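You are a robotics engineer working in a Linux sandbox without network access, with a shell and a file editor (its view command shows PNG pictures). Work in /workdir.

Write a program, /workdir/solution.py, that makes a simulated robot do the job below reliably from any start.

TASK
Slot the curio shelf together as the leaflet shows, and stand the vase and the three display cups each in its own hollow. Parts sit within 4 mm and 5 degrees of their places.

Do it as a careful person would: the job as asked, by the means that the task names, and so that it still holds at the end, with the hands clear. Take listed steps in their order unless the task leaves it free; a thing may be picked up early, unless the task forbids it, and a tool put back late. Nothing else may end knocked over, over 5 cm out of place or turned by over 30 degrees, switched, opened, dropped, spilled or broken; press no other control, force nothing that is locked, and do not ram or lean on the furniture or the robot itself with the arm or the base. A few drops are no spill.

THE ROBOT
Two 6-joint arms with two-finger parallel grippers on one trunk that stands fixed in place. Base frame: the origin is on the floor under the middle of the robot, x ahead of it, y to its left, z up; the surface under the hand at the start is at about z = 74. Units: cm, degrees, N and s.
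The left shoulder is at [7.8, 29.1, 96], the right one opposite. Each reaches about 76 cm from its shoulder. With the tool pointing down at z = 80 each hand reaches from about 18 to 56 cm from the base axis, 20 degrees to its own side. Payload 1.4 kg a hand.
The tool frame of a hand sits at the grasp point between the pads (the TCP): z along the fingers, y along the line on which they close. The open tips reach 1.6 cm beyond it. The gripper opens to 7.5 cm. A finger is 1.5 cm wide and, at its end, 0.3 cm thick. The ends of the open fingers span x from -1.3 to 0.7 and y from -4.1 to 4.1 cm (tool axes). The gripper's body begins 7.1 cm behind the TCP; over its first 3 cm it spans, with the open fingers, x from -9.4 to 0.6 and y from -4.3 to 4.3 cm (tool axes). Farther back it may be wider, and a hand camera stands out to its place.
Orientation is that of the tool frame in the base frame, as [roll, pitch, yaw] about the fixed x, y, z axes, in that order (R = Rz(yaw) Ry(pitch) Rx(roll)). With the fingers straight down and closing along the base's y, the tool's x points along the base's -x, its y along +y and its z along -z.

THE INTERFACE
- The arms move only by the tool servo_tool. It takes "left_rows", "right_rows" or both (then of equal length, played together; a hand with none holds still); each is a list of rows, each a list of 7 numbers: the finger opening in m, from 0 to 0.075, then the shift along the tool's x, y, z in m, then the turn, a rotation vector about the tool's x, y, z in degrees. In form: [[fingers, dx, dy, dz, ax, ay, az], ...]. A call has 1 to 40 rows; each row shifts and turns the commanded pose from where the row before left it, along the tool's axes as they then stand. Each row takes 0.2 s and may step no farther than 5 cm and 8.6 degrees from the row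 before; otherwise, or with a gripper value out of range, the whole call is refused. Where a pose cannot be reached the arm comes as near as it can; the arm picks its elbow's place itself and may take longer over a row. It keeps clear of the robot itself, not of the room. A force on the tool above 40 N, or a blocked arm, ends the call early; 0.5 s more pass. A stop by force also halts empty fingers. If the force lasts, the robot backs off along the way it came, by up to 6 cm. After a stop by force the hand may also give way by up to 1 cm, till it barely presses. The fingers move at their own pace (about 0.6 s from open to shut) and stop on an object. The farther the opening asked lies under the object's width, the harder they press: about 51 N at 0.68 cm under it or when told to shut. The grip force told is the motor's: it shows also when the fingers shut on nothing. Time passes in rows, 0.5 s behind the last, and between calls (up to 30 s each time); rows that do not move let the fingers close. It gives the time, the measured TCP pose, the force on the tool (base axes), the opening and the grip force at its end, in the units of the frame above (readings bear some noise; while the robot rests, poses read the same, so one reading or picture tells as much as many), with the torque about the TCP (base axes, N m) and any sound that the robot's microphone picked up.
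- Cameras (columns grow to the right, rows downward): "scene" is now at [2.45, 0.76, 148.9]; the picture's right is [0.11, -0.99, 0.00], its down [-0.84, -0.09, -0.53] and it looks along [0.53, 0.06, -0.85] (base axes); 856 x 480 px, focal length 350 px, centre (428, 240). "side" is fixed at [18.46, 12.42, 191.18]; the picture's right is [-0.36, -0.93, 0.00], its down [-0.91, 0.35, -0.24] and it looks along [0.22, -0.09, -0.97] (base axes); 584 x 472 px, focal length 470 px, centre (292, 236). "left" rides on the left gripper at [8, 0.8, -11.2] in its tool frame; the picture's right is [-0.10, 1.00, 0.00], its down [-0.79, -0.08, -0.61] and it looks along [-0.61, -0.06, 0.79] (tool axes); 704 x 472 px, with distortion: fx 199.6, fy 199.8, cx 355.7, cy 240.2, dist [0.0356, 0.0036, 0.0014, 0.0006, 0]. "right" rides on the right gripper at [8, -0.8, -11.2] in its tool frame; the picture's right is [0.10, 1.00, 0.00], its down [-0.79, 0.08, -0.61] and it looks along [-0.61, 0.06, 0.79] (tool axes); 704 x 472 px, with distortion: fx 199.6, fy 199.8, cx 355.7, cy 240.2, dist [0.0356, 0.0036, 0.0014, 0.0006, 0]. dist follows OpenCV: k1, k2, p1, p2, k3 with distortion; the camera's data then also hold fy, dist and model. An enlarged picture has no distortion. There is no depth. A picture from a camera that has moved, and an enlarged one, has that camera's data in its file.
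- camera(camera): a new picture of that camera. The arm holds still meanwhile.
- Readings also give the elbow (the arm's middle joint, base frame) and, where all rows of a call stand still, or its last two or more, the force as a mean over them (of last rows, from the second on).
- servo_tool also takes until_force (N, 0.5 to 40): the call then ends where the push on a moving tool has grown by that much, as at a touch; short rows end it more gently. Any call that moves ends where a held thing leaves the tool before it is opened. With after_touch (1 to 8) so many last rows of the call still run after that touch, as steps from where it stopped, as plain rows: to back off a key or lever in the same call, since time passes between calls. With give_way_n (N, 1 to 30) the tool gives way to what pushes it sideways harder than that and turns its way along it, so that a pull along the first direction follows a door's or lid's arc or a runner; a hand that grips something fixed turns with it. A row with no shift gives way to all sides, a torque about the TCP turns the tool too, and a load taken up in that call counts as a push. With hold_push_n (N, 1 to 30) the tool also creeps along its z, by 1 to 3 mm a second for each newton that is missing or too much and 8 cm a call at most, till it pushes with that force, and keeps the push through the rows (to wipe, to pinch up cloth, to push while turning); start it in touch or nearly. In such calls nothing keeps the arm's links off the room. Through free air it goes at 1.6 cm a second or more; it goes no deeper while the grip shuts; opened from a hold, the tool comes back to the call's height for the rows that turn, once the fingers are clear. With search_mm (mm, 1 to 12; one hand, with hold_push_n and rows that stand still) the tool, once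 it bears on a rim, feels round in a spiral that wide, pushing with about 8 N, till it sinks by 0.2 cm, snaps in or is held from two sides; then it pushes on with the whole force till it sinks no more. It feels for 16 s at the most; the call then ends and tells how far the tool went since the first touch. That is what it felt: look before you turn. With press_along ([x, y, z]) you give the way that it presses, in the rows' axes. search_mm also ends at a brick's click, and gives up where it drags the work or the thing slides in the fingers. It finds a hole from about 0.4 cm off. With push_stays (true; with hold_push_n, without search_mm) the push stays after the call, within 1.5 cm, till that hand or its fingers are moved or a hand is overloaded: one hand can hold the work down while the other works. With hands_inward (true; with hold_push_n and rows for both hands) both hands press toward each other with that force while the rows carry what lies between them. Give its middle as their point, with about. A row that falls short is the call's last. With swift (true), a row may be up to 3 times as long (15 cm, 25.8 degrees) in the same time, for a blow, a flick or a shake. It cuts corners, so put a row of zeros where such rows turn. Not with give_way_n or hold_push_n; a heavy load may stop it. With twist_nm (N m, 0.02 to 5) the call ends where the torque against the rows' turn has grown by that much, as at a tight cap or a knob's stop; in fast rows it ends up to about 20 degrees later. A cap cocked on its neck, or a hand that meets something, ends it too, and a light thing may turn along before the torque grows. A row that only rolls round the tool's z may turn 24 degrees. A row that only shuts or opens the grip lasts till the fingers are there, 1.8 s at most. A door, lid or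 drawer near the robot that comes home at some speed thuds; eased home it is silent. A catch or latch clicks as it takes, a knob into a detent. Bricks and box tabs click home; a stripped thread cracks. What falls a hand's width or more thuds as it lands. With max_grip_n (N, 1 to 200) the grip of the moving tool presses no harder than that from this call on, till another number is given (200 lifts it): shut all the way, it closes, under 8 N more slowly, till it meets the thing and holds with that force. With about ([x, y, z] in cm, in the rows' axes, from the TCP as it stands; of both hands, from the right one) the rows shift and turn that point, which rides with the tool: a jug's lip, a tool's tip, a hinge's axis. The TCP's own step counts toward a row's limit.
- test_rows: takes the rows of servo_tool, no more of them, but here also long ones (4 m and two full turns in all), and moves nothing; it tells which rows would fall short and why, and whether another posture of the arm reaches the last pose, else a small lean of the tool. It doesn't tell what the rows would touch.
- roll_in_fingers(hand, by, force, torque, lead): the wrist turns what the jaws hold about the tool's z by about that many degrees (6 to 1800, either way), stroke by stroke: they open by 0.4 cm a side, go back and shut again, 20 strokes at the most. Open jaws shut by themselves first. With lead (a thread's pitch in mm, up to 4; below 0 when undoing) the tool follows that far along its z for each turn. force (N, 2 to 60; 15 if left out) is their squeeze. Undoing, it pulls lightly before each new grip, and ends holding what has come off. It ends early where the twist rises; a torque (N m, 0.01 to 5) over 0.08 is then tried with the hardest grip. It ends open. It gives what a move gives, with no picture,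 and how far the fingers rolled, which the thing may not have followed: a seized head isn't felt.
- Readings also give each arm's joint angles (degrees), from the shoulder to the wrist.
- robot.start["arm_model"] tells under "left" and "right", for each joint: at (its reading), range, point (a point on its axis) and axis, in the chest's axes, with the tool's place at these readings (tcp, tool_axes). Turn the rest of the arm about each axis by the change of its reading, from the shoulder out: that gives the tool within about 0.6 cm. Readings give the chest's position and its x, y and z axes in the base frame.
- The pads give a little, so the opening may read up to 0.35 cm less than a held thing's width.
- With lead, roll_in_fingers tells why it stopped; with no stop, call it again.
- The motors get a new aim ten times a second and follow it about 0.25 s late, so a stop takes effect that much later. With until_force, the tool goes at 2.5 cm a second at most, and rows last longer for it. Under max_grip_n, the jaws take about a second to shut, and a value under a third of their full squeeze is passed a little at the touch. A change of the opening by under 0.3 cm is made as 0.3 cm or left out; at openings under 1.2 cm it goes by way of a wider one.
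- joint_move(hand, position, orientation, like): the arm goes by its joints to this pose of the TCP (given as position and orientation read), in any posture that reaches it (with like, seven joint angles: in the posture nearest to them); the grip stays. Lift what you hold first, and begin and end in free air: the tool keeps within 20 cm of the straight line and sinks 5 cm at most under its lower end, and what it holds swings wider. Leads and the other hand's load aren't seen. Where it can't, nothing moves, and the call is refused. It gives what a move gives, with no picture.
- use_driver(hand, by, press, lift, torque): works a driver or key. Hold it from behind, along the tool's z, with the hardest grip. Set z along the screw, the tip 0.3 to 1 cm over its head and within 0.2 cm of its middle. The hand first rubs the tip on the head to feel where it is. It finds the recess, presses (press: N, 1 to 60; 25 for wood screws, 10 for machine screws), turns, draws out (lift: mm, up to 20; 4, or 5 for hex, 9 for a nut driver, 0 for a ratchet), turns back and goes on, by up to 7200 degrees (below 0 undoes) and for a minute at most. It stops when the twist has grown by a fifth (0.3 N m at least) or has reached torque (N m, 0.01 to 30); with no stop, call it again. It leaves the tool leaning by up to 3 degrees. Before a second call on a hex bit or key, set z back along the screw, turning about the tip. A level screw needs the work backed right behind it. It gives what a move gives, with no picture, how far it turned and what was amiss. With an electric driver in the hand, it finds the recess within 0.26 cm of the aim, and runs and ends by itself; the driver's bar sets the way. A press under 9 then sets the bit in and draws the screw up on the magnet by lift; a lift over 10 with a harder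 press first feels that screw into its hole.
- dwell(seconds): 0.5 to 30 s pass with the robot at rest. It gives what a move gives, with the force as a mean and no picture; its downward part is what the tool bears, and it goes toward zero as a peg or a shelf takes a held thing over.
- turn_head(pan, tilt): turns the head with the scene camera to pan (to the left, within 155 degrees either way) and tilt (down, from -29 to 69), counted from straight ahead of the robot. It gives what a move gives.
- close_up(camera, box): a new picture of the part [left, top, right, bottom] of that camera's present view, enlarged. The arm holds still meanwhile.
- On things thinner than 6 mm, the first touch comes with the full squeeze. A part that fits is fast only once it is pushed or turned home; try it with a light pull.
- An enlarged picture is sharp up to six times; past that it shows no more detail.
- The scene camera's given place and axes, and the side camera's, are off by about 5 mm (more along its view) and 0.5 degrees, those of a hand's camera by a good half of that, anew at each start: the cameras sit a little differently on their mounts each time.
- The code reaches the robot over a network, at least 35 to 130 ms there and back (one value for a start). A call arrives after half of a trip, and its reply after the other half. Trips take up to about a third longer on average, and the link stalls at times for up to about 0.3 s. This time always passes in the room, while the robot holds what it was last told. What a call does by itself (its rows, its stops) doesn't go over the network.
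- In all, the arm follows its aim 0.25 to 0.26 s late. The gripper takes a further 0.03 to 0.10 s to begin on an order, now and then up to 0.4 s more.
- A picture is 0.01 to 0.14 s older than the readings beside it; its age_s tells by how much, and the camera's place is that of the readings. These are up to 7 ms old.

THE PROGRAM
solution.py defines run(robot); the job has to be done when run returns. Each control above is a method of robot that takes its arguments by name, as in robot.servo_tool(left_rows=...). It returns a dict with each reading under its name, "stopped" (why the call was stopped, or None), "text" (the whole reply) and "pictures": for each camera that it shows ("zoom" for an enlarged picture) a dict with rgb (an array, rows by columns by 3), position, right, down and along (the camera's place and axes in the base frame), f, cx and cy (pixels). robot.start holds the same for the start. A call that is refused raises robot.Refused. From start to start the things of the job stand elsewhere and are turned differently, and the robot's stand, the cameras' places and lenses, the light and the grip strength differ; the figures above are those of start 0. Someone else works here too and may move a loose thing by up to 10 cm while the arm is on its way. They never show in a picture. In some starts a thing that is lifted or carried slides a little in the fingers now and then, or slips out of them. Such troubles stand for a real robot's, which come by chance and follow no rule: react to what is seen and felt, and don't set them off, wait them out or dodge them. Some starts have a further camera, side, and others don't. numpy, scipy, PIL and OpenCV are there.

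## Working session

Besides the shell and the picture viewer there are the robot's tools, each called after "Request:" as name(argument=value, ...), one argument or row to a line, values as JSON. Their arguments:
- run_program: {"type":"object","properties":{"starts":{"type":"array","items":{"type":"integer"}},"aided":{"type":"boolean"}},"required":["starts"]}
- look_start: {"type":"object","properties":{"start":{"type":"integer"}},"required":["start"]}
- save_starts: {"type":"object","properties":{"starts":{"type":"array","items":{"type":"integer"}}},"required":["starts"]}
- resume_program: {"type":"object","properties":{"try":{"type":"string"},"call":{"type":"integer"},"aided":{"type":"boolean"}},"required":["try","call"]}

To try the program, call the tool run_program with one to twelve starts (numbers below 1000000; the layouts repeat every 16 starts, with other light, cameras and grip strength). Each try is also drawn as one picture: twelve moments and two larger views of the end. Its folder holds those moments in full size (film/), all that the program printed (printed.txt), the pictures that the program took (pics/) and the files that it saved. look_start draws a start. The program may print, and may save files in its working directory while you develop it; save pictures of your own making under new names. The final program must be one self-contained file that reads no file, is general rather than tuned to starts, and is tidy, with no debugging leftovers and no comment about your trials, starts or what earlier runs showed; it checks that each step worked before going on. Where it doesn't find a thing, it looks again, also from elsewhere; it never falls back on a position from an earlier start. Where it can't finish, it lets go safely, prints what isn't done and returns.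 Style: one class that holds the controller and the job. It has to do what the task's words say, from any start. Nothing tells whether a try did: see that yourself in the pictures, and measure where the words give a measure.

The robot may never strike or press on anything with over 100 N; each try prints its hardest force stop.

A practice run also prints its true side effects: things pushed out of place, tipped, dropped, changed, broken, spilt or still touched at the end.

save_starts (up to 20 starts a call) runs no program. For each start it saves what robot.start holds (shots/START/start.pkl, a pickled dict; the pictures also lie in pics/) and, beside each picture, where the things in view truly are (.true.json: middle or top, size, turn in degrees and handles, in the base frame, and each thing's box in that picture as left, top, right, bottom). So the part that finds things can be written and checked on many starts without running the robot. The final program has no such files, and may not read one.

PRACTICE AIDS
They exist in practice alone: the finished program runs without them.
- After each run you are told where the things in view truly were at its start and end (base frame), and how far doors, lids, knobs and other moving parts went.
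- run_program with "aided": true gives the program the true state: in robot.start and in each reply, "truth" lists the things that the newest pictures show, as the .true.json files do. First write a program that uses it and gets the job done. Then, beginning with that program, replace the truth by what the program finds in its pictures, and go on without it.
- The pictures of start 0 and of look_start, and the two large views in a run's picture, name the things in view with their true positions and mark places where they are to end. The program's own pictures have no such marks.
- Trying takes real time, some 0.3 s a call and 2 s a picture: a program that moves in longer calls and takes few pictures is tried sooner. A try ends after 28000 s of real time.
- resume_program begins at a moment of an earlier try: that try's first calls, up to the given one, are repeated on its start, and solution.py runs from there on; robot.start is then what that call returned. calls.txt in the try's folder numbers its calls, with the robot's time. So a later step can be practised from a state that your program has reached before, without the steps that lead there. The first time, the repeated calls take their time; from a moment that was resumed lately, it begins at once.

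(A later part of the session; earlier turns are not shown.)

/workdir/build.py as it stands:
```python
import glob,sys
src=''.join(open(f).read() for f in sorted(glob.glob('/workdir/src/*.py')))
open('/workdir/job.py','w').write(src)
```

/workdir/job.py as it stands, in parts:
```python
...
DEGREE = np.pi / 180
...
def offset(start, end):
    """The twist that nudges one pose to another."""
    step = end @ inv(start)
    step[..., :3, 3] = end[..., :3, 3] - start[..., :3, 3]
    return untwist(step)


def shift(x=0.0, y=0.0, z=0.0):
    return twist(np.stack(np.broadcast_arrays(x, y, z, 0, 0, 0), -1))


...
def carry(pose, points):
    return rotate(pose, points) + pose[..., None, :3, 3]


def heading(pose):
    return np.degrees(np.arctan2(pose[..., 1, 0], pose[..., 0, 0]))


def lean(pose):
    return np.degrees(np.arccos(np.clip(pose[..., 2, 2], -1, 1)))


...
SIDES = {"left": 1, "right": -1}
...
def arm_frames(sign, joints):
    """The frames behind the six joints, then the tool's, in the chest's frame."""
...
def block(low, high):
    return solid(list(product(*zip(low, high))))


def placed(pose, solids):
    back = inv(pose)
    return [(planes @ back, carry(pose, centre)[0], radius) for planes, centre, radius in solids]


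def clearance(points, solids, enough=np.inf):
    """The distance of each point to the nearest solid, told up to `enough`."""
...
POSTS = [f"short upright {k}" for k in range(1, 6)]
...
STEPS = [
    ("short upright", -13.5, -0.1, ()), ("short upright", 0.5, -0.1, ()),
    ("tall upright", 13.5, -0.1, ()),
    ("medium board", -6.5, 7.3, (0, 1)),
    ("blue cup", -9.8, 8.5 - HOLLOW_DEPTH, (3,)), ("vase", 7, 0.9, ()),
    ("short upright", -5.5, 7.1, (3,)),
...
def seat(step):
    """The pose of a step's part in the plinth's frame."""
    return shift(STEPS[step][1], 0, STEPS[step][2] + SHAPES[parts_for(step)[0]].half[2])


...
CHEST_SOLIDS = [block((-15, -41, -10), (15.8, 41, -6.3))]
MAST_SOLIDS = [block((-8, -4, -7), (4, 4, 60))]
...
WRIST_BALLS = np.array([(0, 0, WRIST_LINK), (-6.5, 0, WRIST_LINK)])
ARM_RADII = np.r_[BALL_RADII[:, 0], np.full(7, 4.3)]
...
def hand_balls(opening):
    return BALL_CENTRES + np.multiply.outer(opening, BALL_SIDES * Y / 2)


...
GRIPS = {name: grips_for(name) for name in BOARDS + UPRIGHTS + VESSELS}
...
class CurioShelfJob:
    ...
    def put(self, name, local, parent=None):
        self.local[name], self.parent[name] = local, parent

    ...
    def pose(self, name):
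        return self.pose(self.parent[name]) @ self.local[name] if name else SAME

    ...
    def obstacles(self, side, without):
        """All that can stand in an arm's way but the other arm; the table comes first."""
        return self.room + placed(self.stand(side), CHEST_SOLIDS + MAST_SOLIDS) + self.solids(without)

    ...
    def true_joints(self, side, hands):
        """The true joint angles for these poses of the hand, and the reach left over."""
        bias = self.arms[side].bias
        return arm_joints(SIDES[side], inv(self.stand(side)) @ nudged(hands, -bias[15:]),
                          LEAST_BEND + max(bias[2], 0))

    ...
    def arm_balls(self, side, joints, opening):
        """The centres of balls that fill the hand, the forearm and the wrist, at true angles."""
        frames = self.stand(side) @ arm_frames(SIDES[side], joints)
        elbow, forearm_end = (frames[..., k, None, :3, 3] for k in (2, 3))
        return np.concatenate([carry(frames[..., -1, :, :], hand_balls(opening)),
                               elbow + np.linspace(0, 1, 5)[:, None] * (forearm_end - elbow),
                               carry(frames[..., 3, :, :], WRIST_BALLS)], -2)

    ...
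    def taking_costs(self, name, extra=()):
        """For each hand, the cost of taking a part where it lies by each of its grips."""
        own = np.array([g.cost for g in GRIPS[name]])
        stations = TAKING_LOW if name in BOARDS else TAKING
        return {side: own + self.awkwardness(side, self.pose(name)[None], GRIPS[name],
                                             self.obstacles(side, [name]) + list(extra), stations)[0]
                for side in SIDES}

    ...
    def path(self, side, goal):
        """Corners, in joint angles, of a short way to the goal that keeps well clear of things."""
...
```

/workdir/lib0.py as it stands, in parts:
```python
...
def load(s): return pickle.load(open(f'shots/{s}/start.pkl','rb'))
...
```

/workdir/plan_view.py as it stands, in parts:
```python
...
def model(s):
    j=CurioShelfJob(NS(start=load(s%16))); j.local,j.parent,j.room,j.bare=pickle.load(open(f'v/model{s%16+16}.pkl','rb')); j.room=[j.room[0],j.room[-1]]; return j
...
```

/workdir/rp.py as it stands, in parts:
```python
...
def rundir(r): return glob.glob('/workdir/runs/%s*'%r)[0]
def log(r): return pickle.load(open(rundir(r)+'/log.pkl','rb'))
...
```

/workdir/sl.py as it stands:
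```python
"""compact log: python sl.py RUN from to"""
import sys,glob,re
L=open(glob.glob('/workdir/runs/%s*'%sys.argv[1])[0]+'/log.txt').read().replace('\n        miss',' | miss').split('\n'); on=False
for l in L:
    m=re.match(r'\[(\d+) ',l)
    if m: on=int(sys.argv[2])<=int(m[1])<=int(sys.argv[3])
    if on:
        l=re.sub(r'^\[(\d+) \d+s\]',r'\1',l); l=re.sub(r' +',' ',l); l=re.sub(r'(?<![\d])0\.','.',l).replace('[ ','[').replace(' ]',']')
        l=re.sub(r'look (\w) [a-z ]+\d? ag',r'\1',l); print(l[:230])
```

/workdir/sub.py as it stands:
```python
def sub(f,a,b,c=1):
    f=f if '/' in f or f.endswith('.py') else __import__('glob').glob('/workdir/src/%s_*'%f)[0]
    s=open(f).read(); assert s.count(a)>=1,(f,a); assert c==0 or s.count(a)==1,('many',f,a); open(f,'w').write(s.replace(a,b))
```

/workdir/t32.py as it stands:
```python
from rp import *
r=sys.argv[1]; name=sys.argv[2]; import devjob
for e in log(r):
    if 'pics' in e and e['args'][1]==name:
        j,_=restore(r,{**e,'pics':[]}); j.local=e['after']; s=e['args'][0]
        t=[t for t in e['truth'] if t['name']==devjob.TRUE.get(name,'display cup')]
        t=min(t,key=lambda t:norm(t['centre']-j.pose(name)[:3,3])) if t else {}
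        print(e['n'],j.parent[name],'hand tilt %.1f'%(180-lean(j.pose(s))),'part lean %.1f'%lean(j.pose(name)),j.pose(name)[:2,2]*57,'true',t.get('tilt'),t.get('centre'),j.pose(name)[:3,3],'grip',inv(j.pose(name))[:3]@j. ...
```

```bash
cd /workdir; python sl.py 022_start60 425 470 | cut -c1-420; grep -n "!!" runs/022_start60/log.txt | cut -c1-420 | head -8; ls runs/022_start60 runs/022_start60/film
```

```text
425 SURVEY 1s missing [] built 11 off {}
425 TAKE right short board w 5.8 at [4.59 . 1.43] q [63. 54. 88. 64. 95. -13.]
 !! call 426 ["stopped in row 26 (right hand): the arm was blocked (arm near the robot's body); the commanded pose is now the measured one"] [.2, -9.5, .0, 75.5, 51.1, 89.5, .0] [65.7, 46.0, .0, 79.6, 73.4, 97.4, -10.4]
Setback: the right arm stopped: stopped in row 26 (right hand): the arm was blocked (arm near the robot's body); the commanded pose is now the measured one.
434 SURVEY 1s missing [] built 11 off {}
434 TAKE right short board w 5.8 at [4.59 . 1.43] q [63. 54. 88. 64. 95. -13.]
 !! call 435 ["right hand out of reach, approached as far as the arm can: row 25 (row 25: the arm would meet the robot's body; short by .6 cm and 2.0 degrees)"] [.2, -9.5, .0, 75.6, 51.1, 89.5, .0] [67.4, 49.4, .0, 76.7, 75.7, 101
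 !! call 436 ["right hand out of reach, approached as far as the arm can: row 1 (row 1: the arm would meet the robot's body; short by .9 cm and 2.0 degrees)"] [.2, -9.5, .0, 75.6, 51.1, 89.5, .0] [67.3, 49.8, .0, 76.7, 75.9, 101.5
Setback: the right arm stopped: out of reach.
443 SURVEY 1s missing [] built 11 off {}
443 TAKE right short board w 5.8 at [4.59 . 1.43] q [63. 54. 88. 64. 95. -13.]
445 r .84/.83 hand [-.02 .21 -.53] .6° part [.02 -.01 .] .1°
 !! call 446 ["right hand out of reach, approached as far as the arm can: row 7 (row 7: the arm would meet the robot's body; short by .7 cm and 1.0 degrees)"] [.2, -9.5, .0, 75.6, 51.1, 89.5, .0] [64.3, 51.1, .0, 77.6, 76.5, 96.5,
 !! call 447 ["right hand out of reach, approached as far as the arm can: row 1 (row 1: the arm would meet the robot's body; short by 1.0 cm and 1.0 degrees)"] [.2, -9.5, .0, 75.6, 51.1, 89.5, .0] [64.3, 51.1, .0, 77.7, 76.4, 96.5
Setback: the right arm stopped: out of reach.
454 SURVEY 1s missing [] built 11 off {}
454 TAKE right short board w 5.8 at [4.32 . 1.38] q [62. 44. 100. 52. 93. -15.]
456 r .88/.90 hand [-.11 .22 -.37] .5° part [.01 .01 .] .1°
 !! call 457 ["right hand out of reach, approached as far as the arm can: row 6 (row 6: the arm would meet the robot's body; short by 1.9 cm and 3.0 degrees)"] [.2, -9.5, .0, 75.6, 51.1, 89.5, .0] [63.1, 38.9, .0, 93.6, 63.0, 94.4
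 !! call 458 ["right hand out of reach, approached as far as the arm can: row 1 (row 1: the arm would meet the robot's body; short by 1.1 cm and 2.0 degrees)"] [.2, -9.5, .0, 75.6, 51.1, 89.5, .0] [63.1, 39.2, .0, 93.3, 63.0, 94.5
Setback: the right arm stopped: out of reach.
465 SURVEY 1s missing [] built 11 off {}
465 TAKE right short board w 5.8 at [4.32 . 1.38] q [62. 44. 101. 52. 93. -15.]
467 r .88/.89 hand [-.11 .13 -.35] .3° part [.03 . .] .1°
 !! call 468 ["right hand out of reach, approached as far as the arm can: row 2 (row 2: the arm would meet the robot's body; short by .4 cm and 1.0 degrees)"] [.2, -9.5, .0, 75.6, 51.1, 89.5, .0] [62.0, 38.9, .0, 93.1, 65.3, 93.1,
Setback: the right arm stopped: out of reach.
264:   !! call 426 ["stopped in row 26 (right hand): the arm was blocked (arm near the robot's body); the commanded pose is now the measured one"] [0.2, -9.5, 0.0, 75.5, 51.1, 89.5, 0.0] [65.7, 46.0, 0.0, 79.6, 73.4, 97.4, -10.4]
268:   !! call 435 ["right hand out of reach, approached as far as the arm can: row 25 (row 25: the arm would meet the robot's body; short by 0.6 cm and 2.0 degrees)"] [0.2, -9.5, 0.0, 75.6, 51.1, 89.5, 0.0] [67.4, 49.4, 0.0, 76.7, 75.7, 101.4, -10.8]
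269:   !! call 436 ["right hand out of reach, approached as far as the arm can: row 1 (row 1: the arm would meet the robot's body; short by 0.9 cm and 2.0 degrees)"] [0.2, -9.5, 0.0, 75.6, 51.1, 89.5, 0.0] [67.3, 49.8, 0.0, 76.7, 75.9, 101.5, -10.9]
274:   !! call 446 ["right hand out of reach, approached as far as the arm can: row 7 (row 7: the arm would meet the robot's body; short by 0.7 cm and 1.0 degrees)"] [0.2, -9.5, 0.0, 75.6, 51.1, 89.5, 0.0] [64.3, 51.1, 0.0, 77.6, 76.5, 96.5, -10.7]
275:   !! call 447 ["right hand out of reach, approached as far as the arm can: row 1 (row 1: the arm would meet the robot's body; short by 1.0 cm and 1.0 degrees)"] [0.2, -9.5, 0.0, 75.6, 51.1, 89.5, 0.0] [64.3, 51.1, 0.0, 77.7, 76.4, 96.5, -10.7]
280:   !! call 457 ["right hand out of reach, approached as far as the arm can: row 6 (row 6: the arm would meet the robot's body; short by 1.9 cm and 3.0 degrees)"] [0.2, -9.5, 0.0, 75.6, 51.1, 89.5, 0.0] [63.1, 38.9, 0.0, 93.6, 63.0, 94.4, -13.2]
281:   !! call 458 ["right hand out of reach, approached as far as the arm can: row 1 (row 1: the arm would meet the robot's body; short by 1.1 cm and 2.0 degrees)"] [0.2, -9.5, 0.0, 75.6, 51.1, 89.5, 0.0] [63.1, 39.2, 0.0, 93.3, 63.0, 94.5, -13.1]
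286:   !! call 468 ["right hand out of reach, approached as far as the arm can: row 2 (row 2: the arm would meet the robot's body; short by 0.4 cm and 1.0 degrees)"] [0.2, -9.5, 0.0, 75.6, 51.1, 89.5, 0.0] [62.0, 38.9, 0.0, 93.1, 65.3, 93.1, -13.9]
runs/022_start60:
calls.txt
film
film.png
log.pkl
log.txt
pics
printed.txt
solution.py

runs/022_start60/film:
00_0s.png
01_35s.png
02_85s.png
03_120s.png
04_161s.png
05_238s.png
06_298s.png
07_420s.png
08_529s.png
09_665s.png
10_933s.png
11_1003s.png
```

```bash
cd /workdir; cat > t33.py <<'E'
from rp import *
import re
r='022_start60'
for l in open(rundir(r)+'/log.txt'):
    if '!!' in l:
        q=np.delete(eval(re.findall(r'\[[-\d., ]+\]',l)[-1]),2); F=shift(0,0,96)@arm_frames(-1,q)
        B=np.vstack([carry(F[-1],hand_balls(7.5)),F[2,:3,3]+np.linspace(0,1,5)[:,None]*(F[3,:3,3]-F[2,:3,3]),carry(F[3],WRIST_BALLS)])
        g=clearance(B,placed(shift(0,0,96),CHEST_SOLIDS+MAST_SOLIDS))-ARM_RADII; k=np.argsort(g)[:3]
        print(q,'tcp',F[-1,:3,3],'cam',carry(F[-1],np.array([[8.8,-.8,-12.3]]))[0],'wrist',F[4,:3,3],'j4',F[3,:3,3],g[k],k,B[k[0]])
E
python t33.py; python - <<'E'
import pickle,sys
sys.path.insert(0,'/workdir')
from lib0 import load
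s=load(0); print(s.keys()); print(s['arm_model']['right'])
E
```

```text
[ 65.7  46.   79.6  73.4  97.4 -10.4] tcp [22.09 -1.47 83.8 ] cam [21.15 -5.41 98.39] wrist [23.28  8.27 97.96] j4 [ 24.27  10.47 104.96] [0.51 0.93 1.09] [25 17 23] [17.46  1.87 88.93]
[ 67.4  49.4  76.7  75.7 101.4 -10.8] tcp [22.33 -1.41 83.27] cam [21.05 -4.37 98.06] wrist [22.38  9.35 96.72] j4 [ 23.44  11.89 103.59] [0.36 0.84 0.91] [25 23 17] [17.31  1.99 87.97]
[ 67.3  49.8  76.7  75.9 101.5 -10.9] tcp [22.35 -1.6  83.1 ] cam [21.12 -4.41 97.94] wrist [22.44  9.3  96.45] j4 [ 23.53  11.91 103.29] [0.4  0.87 0.94] [25 23 17] [17.35  1.85 87.79]
[ 64.3  51.1  77.6  76.5  96.5 -10.7] tcp [22.04 -2.87 82.14] cam [21.92 -5.44 97.07] wrist [24.33  8.08 95.25] j4 [ 25.69  10.92 101.94] [0.87 1.16 1.45] [25 17 23] [17.82  1.06 87.21]
[ 64.3  51.1  77.7  76.4  96.5 -10.7] tcp [22.03 -2.88 82.1 ] cam [21.91 -5.46 97.03] wrist [24.32  8.07 95.21] j4 [ 25.69  10.9  101.9 ] [0.86 1.15 1.44] [25 17 23] [17.81  1.04 87.17]
[ 63.1  38.9  93.6  63.   94.4 -13.2] tcp [21.7  -4.06 82.46] cam [21.19 -9.12 96.72] wrist [23.52  4.52 97.29] j4 [ 24.41   6.29 104.42] [0.35 0.7  0.94] [25 17 23] [17.3  -1.07 87.99]
[ 63.1  39.2  93.3  63.   94.5 -13.1] tcp [21.77 -3.97 82.38] cam [21.22 -9.02 96.64] wrist [23.56  4.62 97.2 ] j4 [ 24.46   6.38 104.33] [0.41 0.76 1.  ] [25 17 23] [17.36 -0.97 87.9 ]
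[ 62.   38.9  93.1  65.3  93.1 -13.9] tcp [21.63 -4.73 82.95] cam [21.59 -9.54 97.3 ] wrist [24.12  4.08 97.55] j4 [ 25.15   6.02 104.61] [0.53 0.81 1.08] [25 17 13] [17.48 -1.58 88.58]
[ 63.2  40.   92.9  63.   95.  -13.3] tcp [21.89 -3.97 82.08] cam [21.33 -8.88 96.4 ] wrist [23.57  4.78 96.83] j4 [ 24.48   6.59 103.94] [0.49 0.85 1.07] [25 17 23] [17.44 -0.95 87.56]
[ 63.2  40.   92.9  63.   95.  -13.4] tcp [21.89 -3.97 82.08] cam [21.36 -8.89 96.4 ] wrist [23.57  4.78 96.83] j4 [ 24.48   6.59 103.94] [0.49 0.86 1.07] [25 17 23] [17.44 -0.96 87.56]
[ 64.6  52.8  76.4  77.3  96.8 -10.6] tcp [21.95 -2.86 81.66] cam [21.92 -5.1  96.64] wrist [24.23  8.39 94.51] j4 [ 25.65  11.38 101.13] [0.77 1.07 1.33] [25 17 23] [17.72  1.15 86.66]
dict_keys(['stopped', 'text', 'time', 'left_position', 'left_orientation', 'left_wrist_force', 'left_moment', 'left_width', 'left_gripper_force', 'left_joint angles', 'left_elbow', 'right_position', 'right_orientation', 'right_wrist_force', 'right_moment', 'right_width', 'right_gripper_force', 'right_joint angles', 'right_elbow', 'chest position', 'chest axes', 'head pan, tilt', 'pictures', 'arm_model'])
{'at': [-25.03, 6.22, 0.0, 96.34, 77.72, 90.45, -24.58], 'range': [[-148.0, 173.0], [-88.0, 118.0], [0.0, 0.0], [2.0, 175.0], [-88.0, 88.0], [2.0, 178.0], [-118.0, 118.0]], 'point': [[6.0, -30.0, -4.09], [7.81, -30.84, 0.0], [7.81, -30.84, 0.0], [10.41, -32.05, 26.24], [33.26, -42.72, 26.77], [36.8, -44.38, 19.35], [33.19, -42.73, 15.84]], 'axis': [[0.0, 0.0, 1.0], [0.4231, 0.9061, 0.0], [0.0, 0.0, 0.0], [0.4231, 0.9061, 0.0], [0.4231, 0.9061, 0.0], [-0.9061, 0.4231, 0.005], [-0.0079, -0.0051, -1.0]], 'slides': [False, False, False, False, False, False, False], 'tcp': [28.69, -42.76, 2.78], 'tool_axes': [[-0.9999, 0.0079, 0.0079], [0.0078, 1.0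, -0.0051], [-0.0079, -0.0051, -1.0]]}
```

View /workdir/runs/022_start60/film.png

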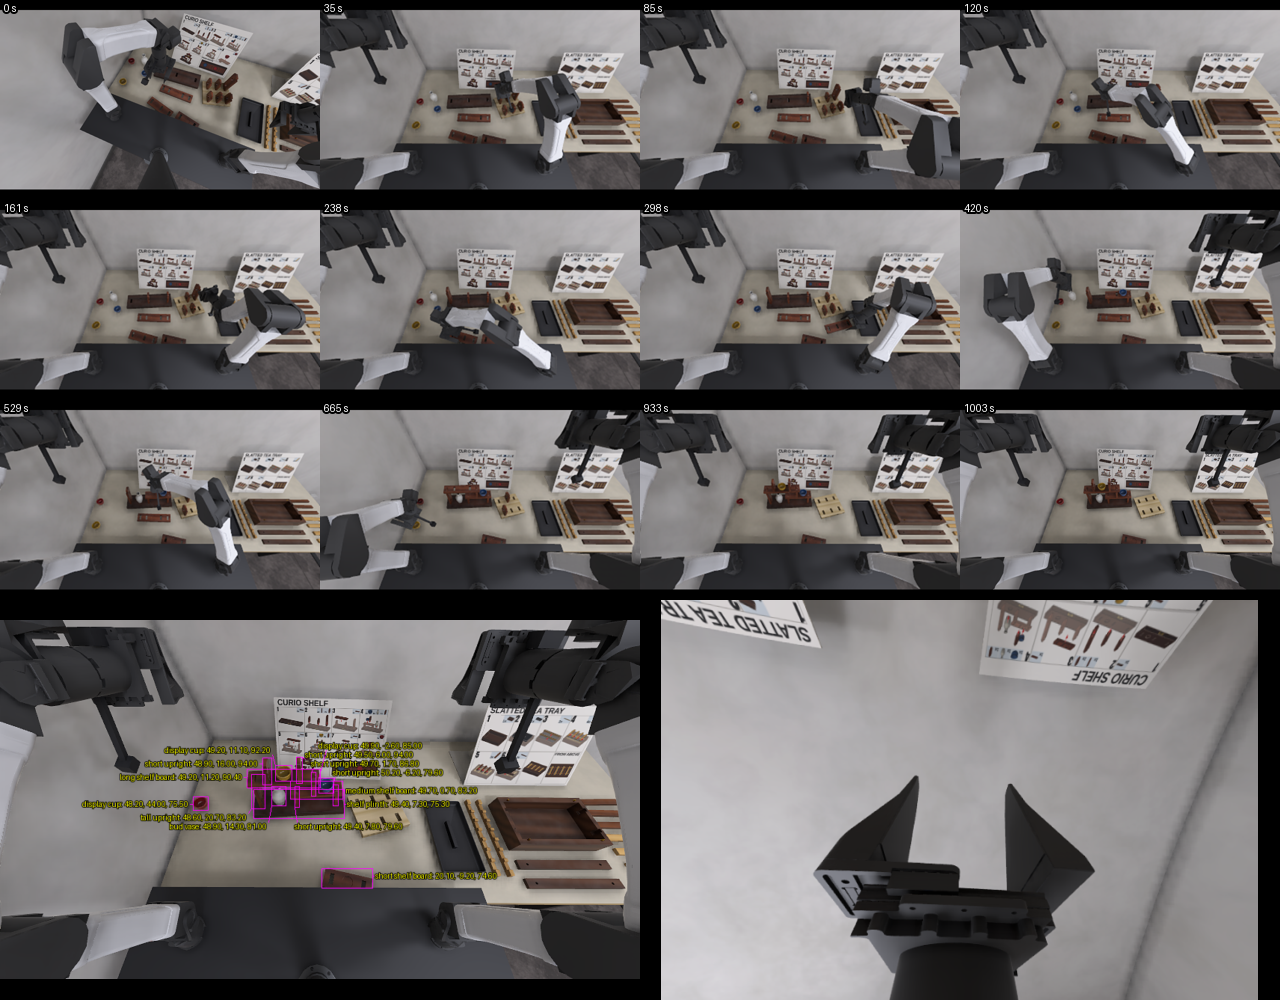

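```bash
cd /workdir; cp -r src src_v4
cat t8.py t28.py; python - <<'E'
from sub import sub
sub('b','CHEST_SOLIDS = [block((-15, -41, -10), (15.8, 41, -6.3))]\nMAST_SOLIDS = [block((-8, -4, -7), (4, 4, 60))]',
 'CHEST_SOLIDS = [block((-15, -41, -10), (15.8, 41, -6.3))]\nBODY_SPACE = [block((-15, -42, -11), (17.3, 42, -5.5)), block((-8, -4, -7), (4, 4, 60))]')
sub('e','CHEST_SOLIDS + MAST_SOLIDS','BODY_SPACE')
sub('g','''        for snag in self.arms[side].snags:
            costs += np.exp(-((offset(snag, hands) / np.repeat([10, 15 * DEGREE], 3)) ** 2).sum(-1))
''','''        costs += 1.5 * sum(np.exp(-((offset(snag, hands) / np.repeat([15, 15 * DEGREE], 3)) ** 2).sum(-1))
                           for snag in self.arms[side].snags) ** 2
''')
E
python build.py; OMP_NUM_THREADS=1 python t8.py 16 17 18 19 20 21 22 23 24 25 26 27 28 29 30 31 | cut -c1-200
```

```text
import sys,time; exec(open('build.py').read())
from plan_view import *
np.set_printoptions(precision=0,suppress=True,linewidth=200)
def desc(n,g):
    return {5.8:'w',1.2:'f',5.1:'',2.6:''}.get(g.width,'e')
for s in map(int,sys.argv[1:]):
    j=model(s); out=[]; t0=time.time(); left=list(POSTS)
    for k,(kind,x,z,_) in enumerate(STEPS):
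        names=left if kind=='short upright' else [kind]
        loc=shift(x,0,z+SHAPES[names[0]].half[2]); T=j.pose('plinth')@loc
        ps={n:j.plan(n,T) for n in names}; n=min(ps,key=lambda n:ps[n].cost); p=ps[n]; t='%s%s%.1f'%(p.side[0].upper(),desc(n,p.grip),p.cost)
        while p.next_grip is not None and len(t)<20:
            o=OTHER[p.side]; j.put(n,inv(p.next_grip.pose),o); j.arms[o].grip=p.next_grip; t+='>'+desc(n,p.next_grip); p=j.plan(n,T)
            if not np.isfinite(p.cost): t+='!'
        if n in left: left.remove(n)
        j.put(n,loc,'plinth'); out.append(t)
    print(s,'%.0fs'%(time.time()-t0),' '.join(out),flush=True)
import sys; from plan_view import *
import job
np.set_printoptions(precision=1,suppress=True,linewidth=220)
j=model(12); n='medium board'
for k,u in zip(range(3),['short upright 1','short upright 2','tall upright']): j.put(u,seat(k),'plinth'); j.built[k]=u
T=j.target(3); G=GRIPS[n]; obs=j.room+j.solids(without=[n])
tc=j.taking_costs(n)
def show(c,tag):
    for w in (5.8,1.2,1.35):
        I=[k for k in np.argsort(c) if G[k].width==w and np.isfinite(c[k])][:6]
        print(tag,w,len([k for k in range(len(G)) if G[k].width==w and np.isfinite(c[k])]),[('%.1f'%c[k],G[k].pose[:3,3].round(1).tolist(),G[k].pose[:3,2].round(1).tolist()) for k in I[:4]])
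for s in SIDES:
    show(tc[s],'take '+s); show(j.awkwardness(s,T@symmetries(n),G,obs).min(0),'place '+s)
16 10s Lf0.9 Lf1.5 Rf1.0 Lw7.3>f L0.3 L0.6 Lf2.1 Lw6.7>f L1.4 Rf6.0>f Rf2.8 Lw5.5>f L0.7
17 12s Lf3.4 Rf2.4 Rf0.6 Lw4.8>f L0.5 L0.7 Rf5.7>f Lw4.9>f L0.8 Rf5.9>f Rf6.3>f Lw5.6>f L1.5
18 6s Lf1.1 Rf1.1 Rf0.8 Lw1.9 L0.3 L0.7 Lw2.0 Rw4.8>f L1.0 Rf2.4 Rf1.8 Lw5.6>f L1.6
19 7s Lf1.8 Rf0.6 Rf0.4 Lw1.4 L0.3 L1.1 Rf1.8 Rw5.7>f L0.7 Lw3.3 Rf1.9 Lw5.9>f L2.6
20 8s Lf0.9 Lf1.4 Rf5.5>f Lw5.7>f L0.6 L5.4 Lf1.8 Lw7.5>f L0.6 Lf4.7 Rf6.0>f Rw6.0>f L0.9
21 5s Lf0.9 Rf0.8 Rf0.8 Lw6.9>f L0.5 L0.8 Rf1.5 Lw5.2>f L0.9 Rf1.5 Rf1.9 Lw5.7>f L1.8
22 6s Lf1.8 Rf1.3 Rf0.8 Lw2.0 L0.3 L1.2 Lw2.3 Lw5.8>f L0.8 Rf3.4 Rf1.9 Lw5.6>f L1.2
23 4s Rf1.3 Rf0.6 Rf0.6 Lw1.5 L0.4 L1.2 Rf1.1 Rw4.4>f L1.8 Rf1.2 Rf1.2 Lw5.9>f L3.6
24 11s Lf1.4 Lf2.8 Rf0.9 Lw6.3>f L0.5 L0.4 Rf5.7>f Lw4.5>f L0.5 Rf5.7>f Rf2.8 Lw5.6>f L1.3
25 8s Rf5.7>f Rf1.7 Rf0.9 Lw4.5>f L0.7 L1.3 Rf6.0>f Lw4.8>f L3.0 Rf4.5 Rf6.8>f Lw5.6>f L5.5
26 5s Lw2.0 Rf0.8 Rf0.7 Lw1.3 L0.3 L0.8 Rf1.7 Rw4.8>f L1.2 Rf2.0 Rf1.1 Lw5.7>f L1.3
27 7s Lf1.2 Rf1.8 Rf0.8 Lw1.9 L0.2 L0.6 Lf5.0 Lwinf L0.5 Rf4.8 Rf1.5 Lw5.5>f L0.7
28 5s Rf0.3 Rf0.9 Rf2.9 Lwinf L0.5 L0.3 Rf0.7 Lw7.8>f L0.4 Rf1.4 Lw2.7 Lwinf L1.1
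29 8s Lf0.9 Lf1.4 Rf1.0 Lw5.1>f L0.4 L0.7 Lf2.8 Lw6.1>f L0.8 Lf5.0 Rf5.5 Lw5.5>f L1.5
30 5s Rf0.5 Rf0.9 Rf3.9 Lwinf L1.7 L0.2 Rf0.8 Lw1.0 L0.3 Rf1.4 Lf3.0 Lw6.8>f L0.6
31 5s Lf0.9 Rf0.7 Rf0.5 Lw2.2 L0.3 L0.5 Rf1.8 Lw1.8 L0.5 Rf1.4 Rf1.1 Lw5.8>f L1.1
```

```bash
cd /workdir; cat > t34.py <<'E'
import sys; exec(open('build.py').read())
from plan_view import *
np.set_printoptions(precision=1,suppress=True,linewidth=220)
L=int(sys.argv[1]); step=int(sys.argv[2]); j=model(L); left=list(POSTS)
for k in range(step):
    n=left.pop(0) if STEPS[k][0]=='short upright' else STEPS[k][0]; j.put(n,seat(k),'plinth'); j.built[k]=n
n=STEPS[step][0]; G=GRIPS[n]; tc=j.taking_costs(n); print(j.pose(n)[:3,3],heading(j.pose(n)))
for s in SIDES:
    c=tc[s]
    for k in np.argsort(c)[:5]:
        if np.isfinite(c[k]): H=j.pose(n)@G[k].pose; print(s,G[k].width,'%.1f'%c[k],'at',H[:3,3],'z',H[:3,2],'x',H[:3,0],j.true_joints(s,H)[0].round())
E
python t34.py 12 11; python t34.py 12 3; OMP_NUM_THREADS=1 timeout 500 python dry.py -v 12 14
```

```text
[20.8 -9.4 74.6] 77.2997692684533
[23.   9.9 74.6] -105.55355823034148
left 5.8 1.3 at [24.1 14.1 76. ] z [-0.1 -0.2 -1. ] x [-0.3 -0.9  0.3] [ 21.  19. 149.  11.  75.  95.]
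left 5.8 1.3 at [23.7 12.4 76. ] z [-0.1 -0.4 -0.9] x [-0.2 -0.9  0.4] [ 19.  23. 149.   6.  65.  94.]
left 5.8 1.4 at [24.2 14.3 76. ] z [-0.1 -0.4 -0.9] x [-0.2 -0.9  0.4] [ 14.  24. 149.   9.  65.  88.]
left 5.8 1.5 at [23.6 12.1 76. ] z [-0.1 -0.2 -1. ] x [-0.3 -0.9  0.3] [ 26.  19. 149.  10.  75. 101.]
left 5.8 1.8 at [23.1 10.5 76. ] z [-0.1 -0.4 -0.9] x [-0.2 -0.9  0.4] [ 24.  23. 149.   3.  65.  99.]
right 5.8 2.5 at [24.  13.5 75.9] z [ 0.   0.1 -1. ] x [-0.3 -1.  -0.1] [68. 62. 60. 53. 89. -6.]
12 built 11 calls 161 cpu 22s {'gap': ((0.0), 49, 1, 'medium board', '12/16', [35.3, 22.7, 74.2], ['lower', 'line_up', 'move']), 'cargo': ((1.7), 95, 'short upright 3', '0/16', ['lower', 'line_up', 'move'])}
   TR:u4/1.2 TR:u1/1.2 TR:tall/1.2 TL:medium/5.8 aside(None) TL:medium/5.8 TL:blue TL:vase TR:u3/1.2 TL:long/5.8 TR:long/1.2 TL:yellow TR:u2/1.2 TL:u5/5.8 ut of reach. | Setback: the short board is out of reach. | Setback: the short board is out of reach. | Setback: the short board is out of reach. | Setback: the short board is out of reach. | Setback: the short board is out of reach. | Setback: the short board is out of reach. | Not in place: short board, red cup | 
14 built 13 calls 189 cpu 25s {'gap': ((-0.0), 49, 2, 'medium board', '12/16', [33.0, 9.9, 74.1], ['lower', 'line_up', 'move']), 'cargo': ((1.7), 97, 'short upright 3', '0/16', ['lower', 'line_up', 'move'])}
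   TR:u5/1.2 TR:u4/1.2 TR:tall/1.2 TL:medium/5.8 aside(None) TL:medium/5.8 TL:blue TL:vase TR:u3/1.2 TL:long/5.8 TL:yellow TR:u2/1.2 TL:u1/1.2 TL:short/5.8 TR:short/1.2 TL:red 
```

```bash
cd /workdir; cat >> t34.py <<'E'
if '-e' in sys.argv:
  for s in SIDES:
    for g in G:
        H=j.pose(n)@g.pose
        if g.width not in(5.8,1.2) and H[0,0]>0 and lean(H)<150:
            q,sp=j.true_joints(s,H); gap=clearance(j.arm_balls(s,q,g.opening),j.obstacles(s,[n]),7)-ARM_RADII; print(s,H[:3,3],'%.0f'%lean(H),q.round(),sp.round(1),gap.min().round(1),gap.argmin())
E
python t34.py 12 11 -e
```

```text
[20.8 -9.4 74.6] 77.2997692684533
left [23.2 -3.2 76. ] 145 [  56.   53.   81.   72.   67. -142.] 8.7 0.3 19
left [23.4 -3.2 75.9] 135 [  54.   63.   67.   87.   62. -149.] 5.5 0.4 2
left [ 20.3 -16.   76. ] 145 [  67.   82.   23.   97.   62. -131.] -0.7 -2.1 19
left [ 20.5 -16.   75.9] 135 [  64.   84.   23.  105.   56. -138.] -3.5 -2.2 19
right [23.2 -3.2 76. ] 145 [  48.   39.  109.   52.   60. -125.] 16.7 0.3 19
right [23.4 -3.2 75.9] 135 [  44.   46.  101.   62.   54. -133.] 14.1 0.4 2
right [ 20.3 -16.   76. ] 145 [  32.   25.  135.   46.   66. -141.] 26.4 -2.2 19
right [ 20.5 -16.   75.9] 135 [  28.   34.  127.   56.   63. -149.] 23.2 -0.7 19
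```

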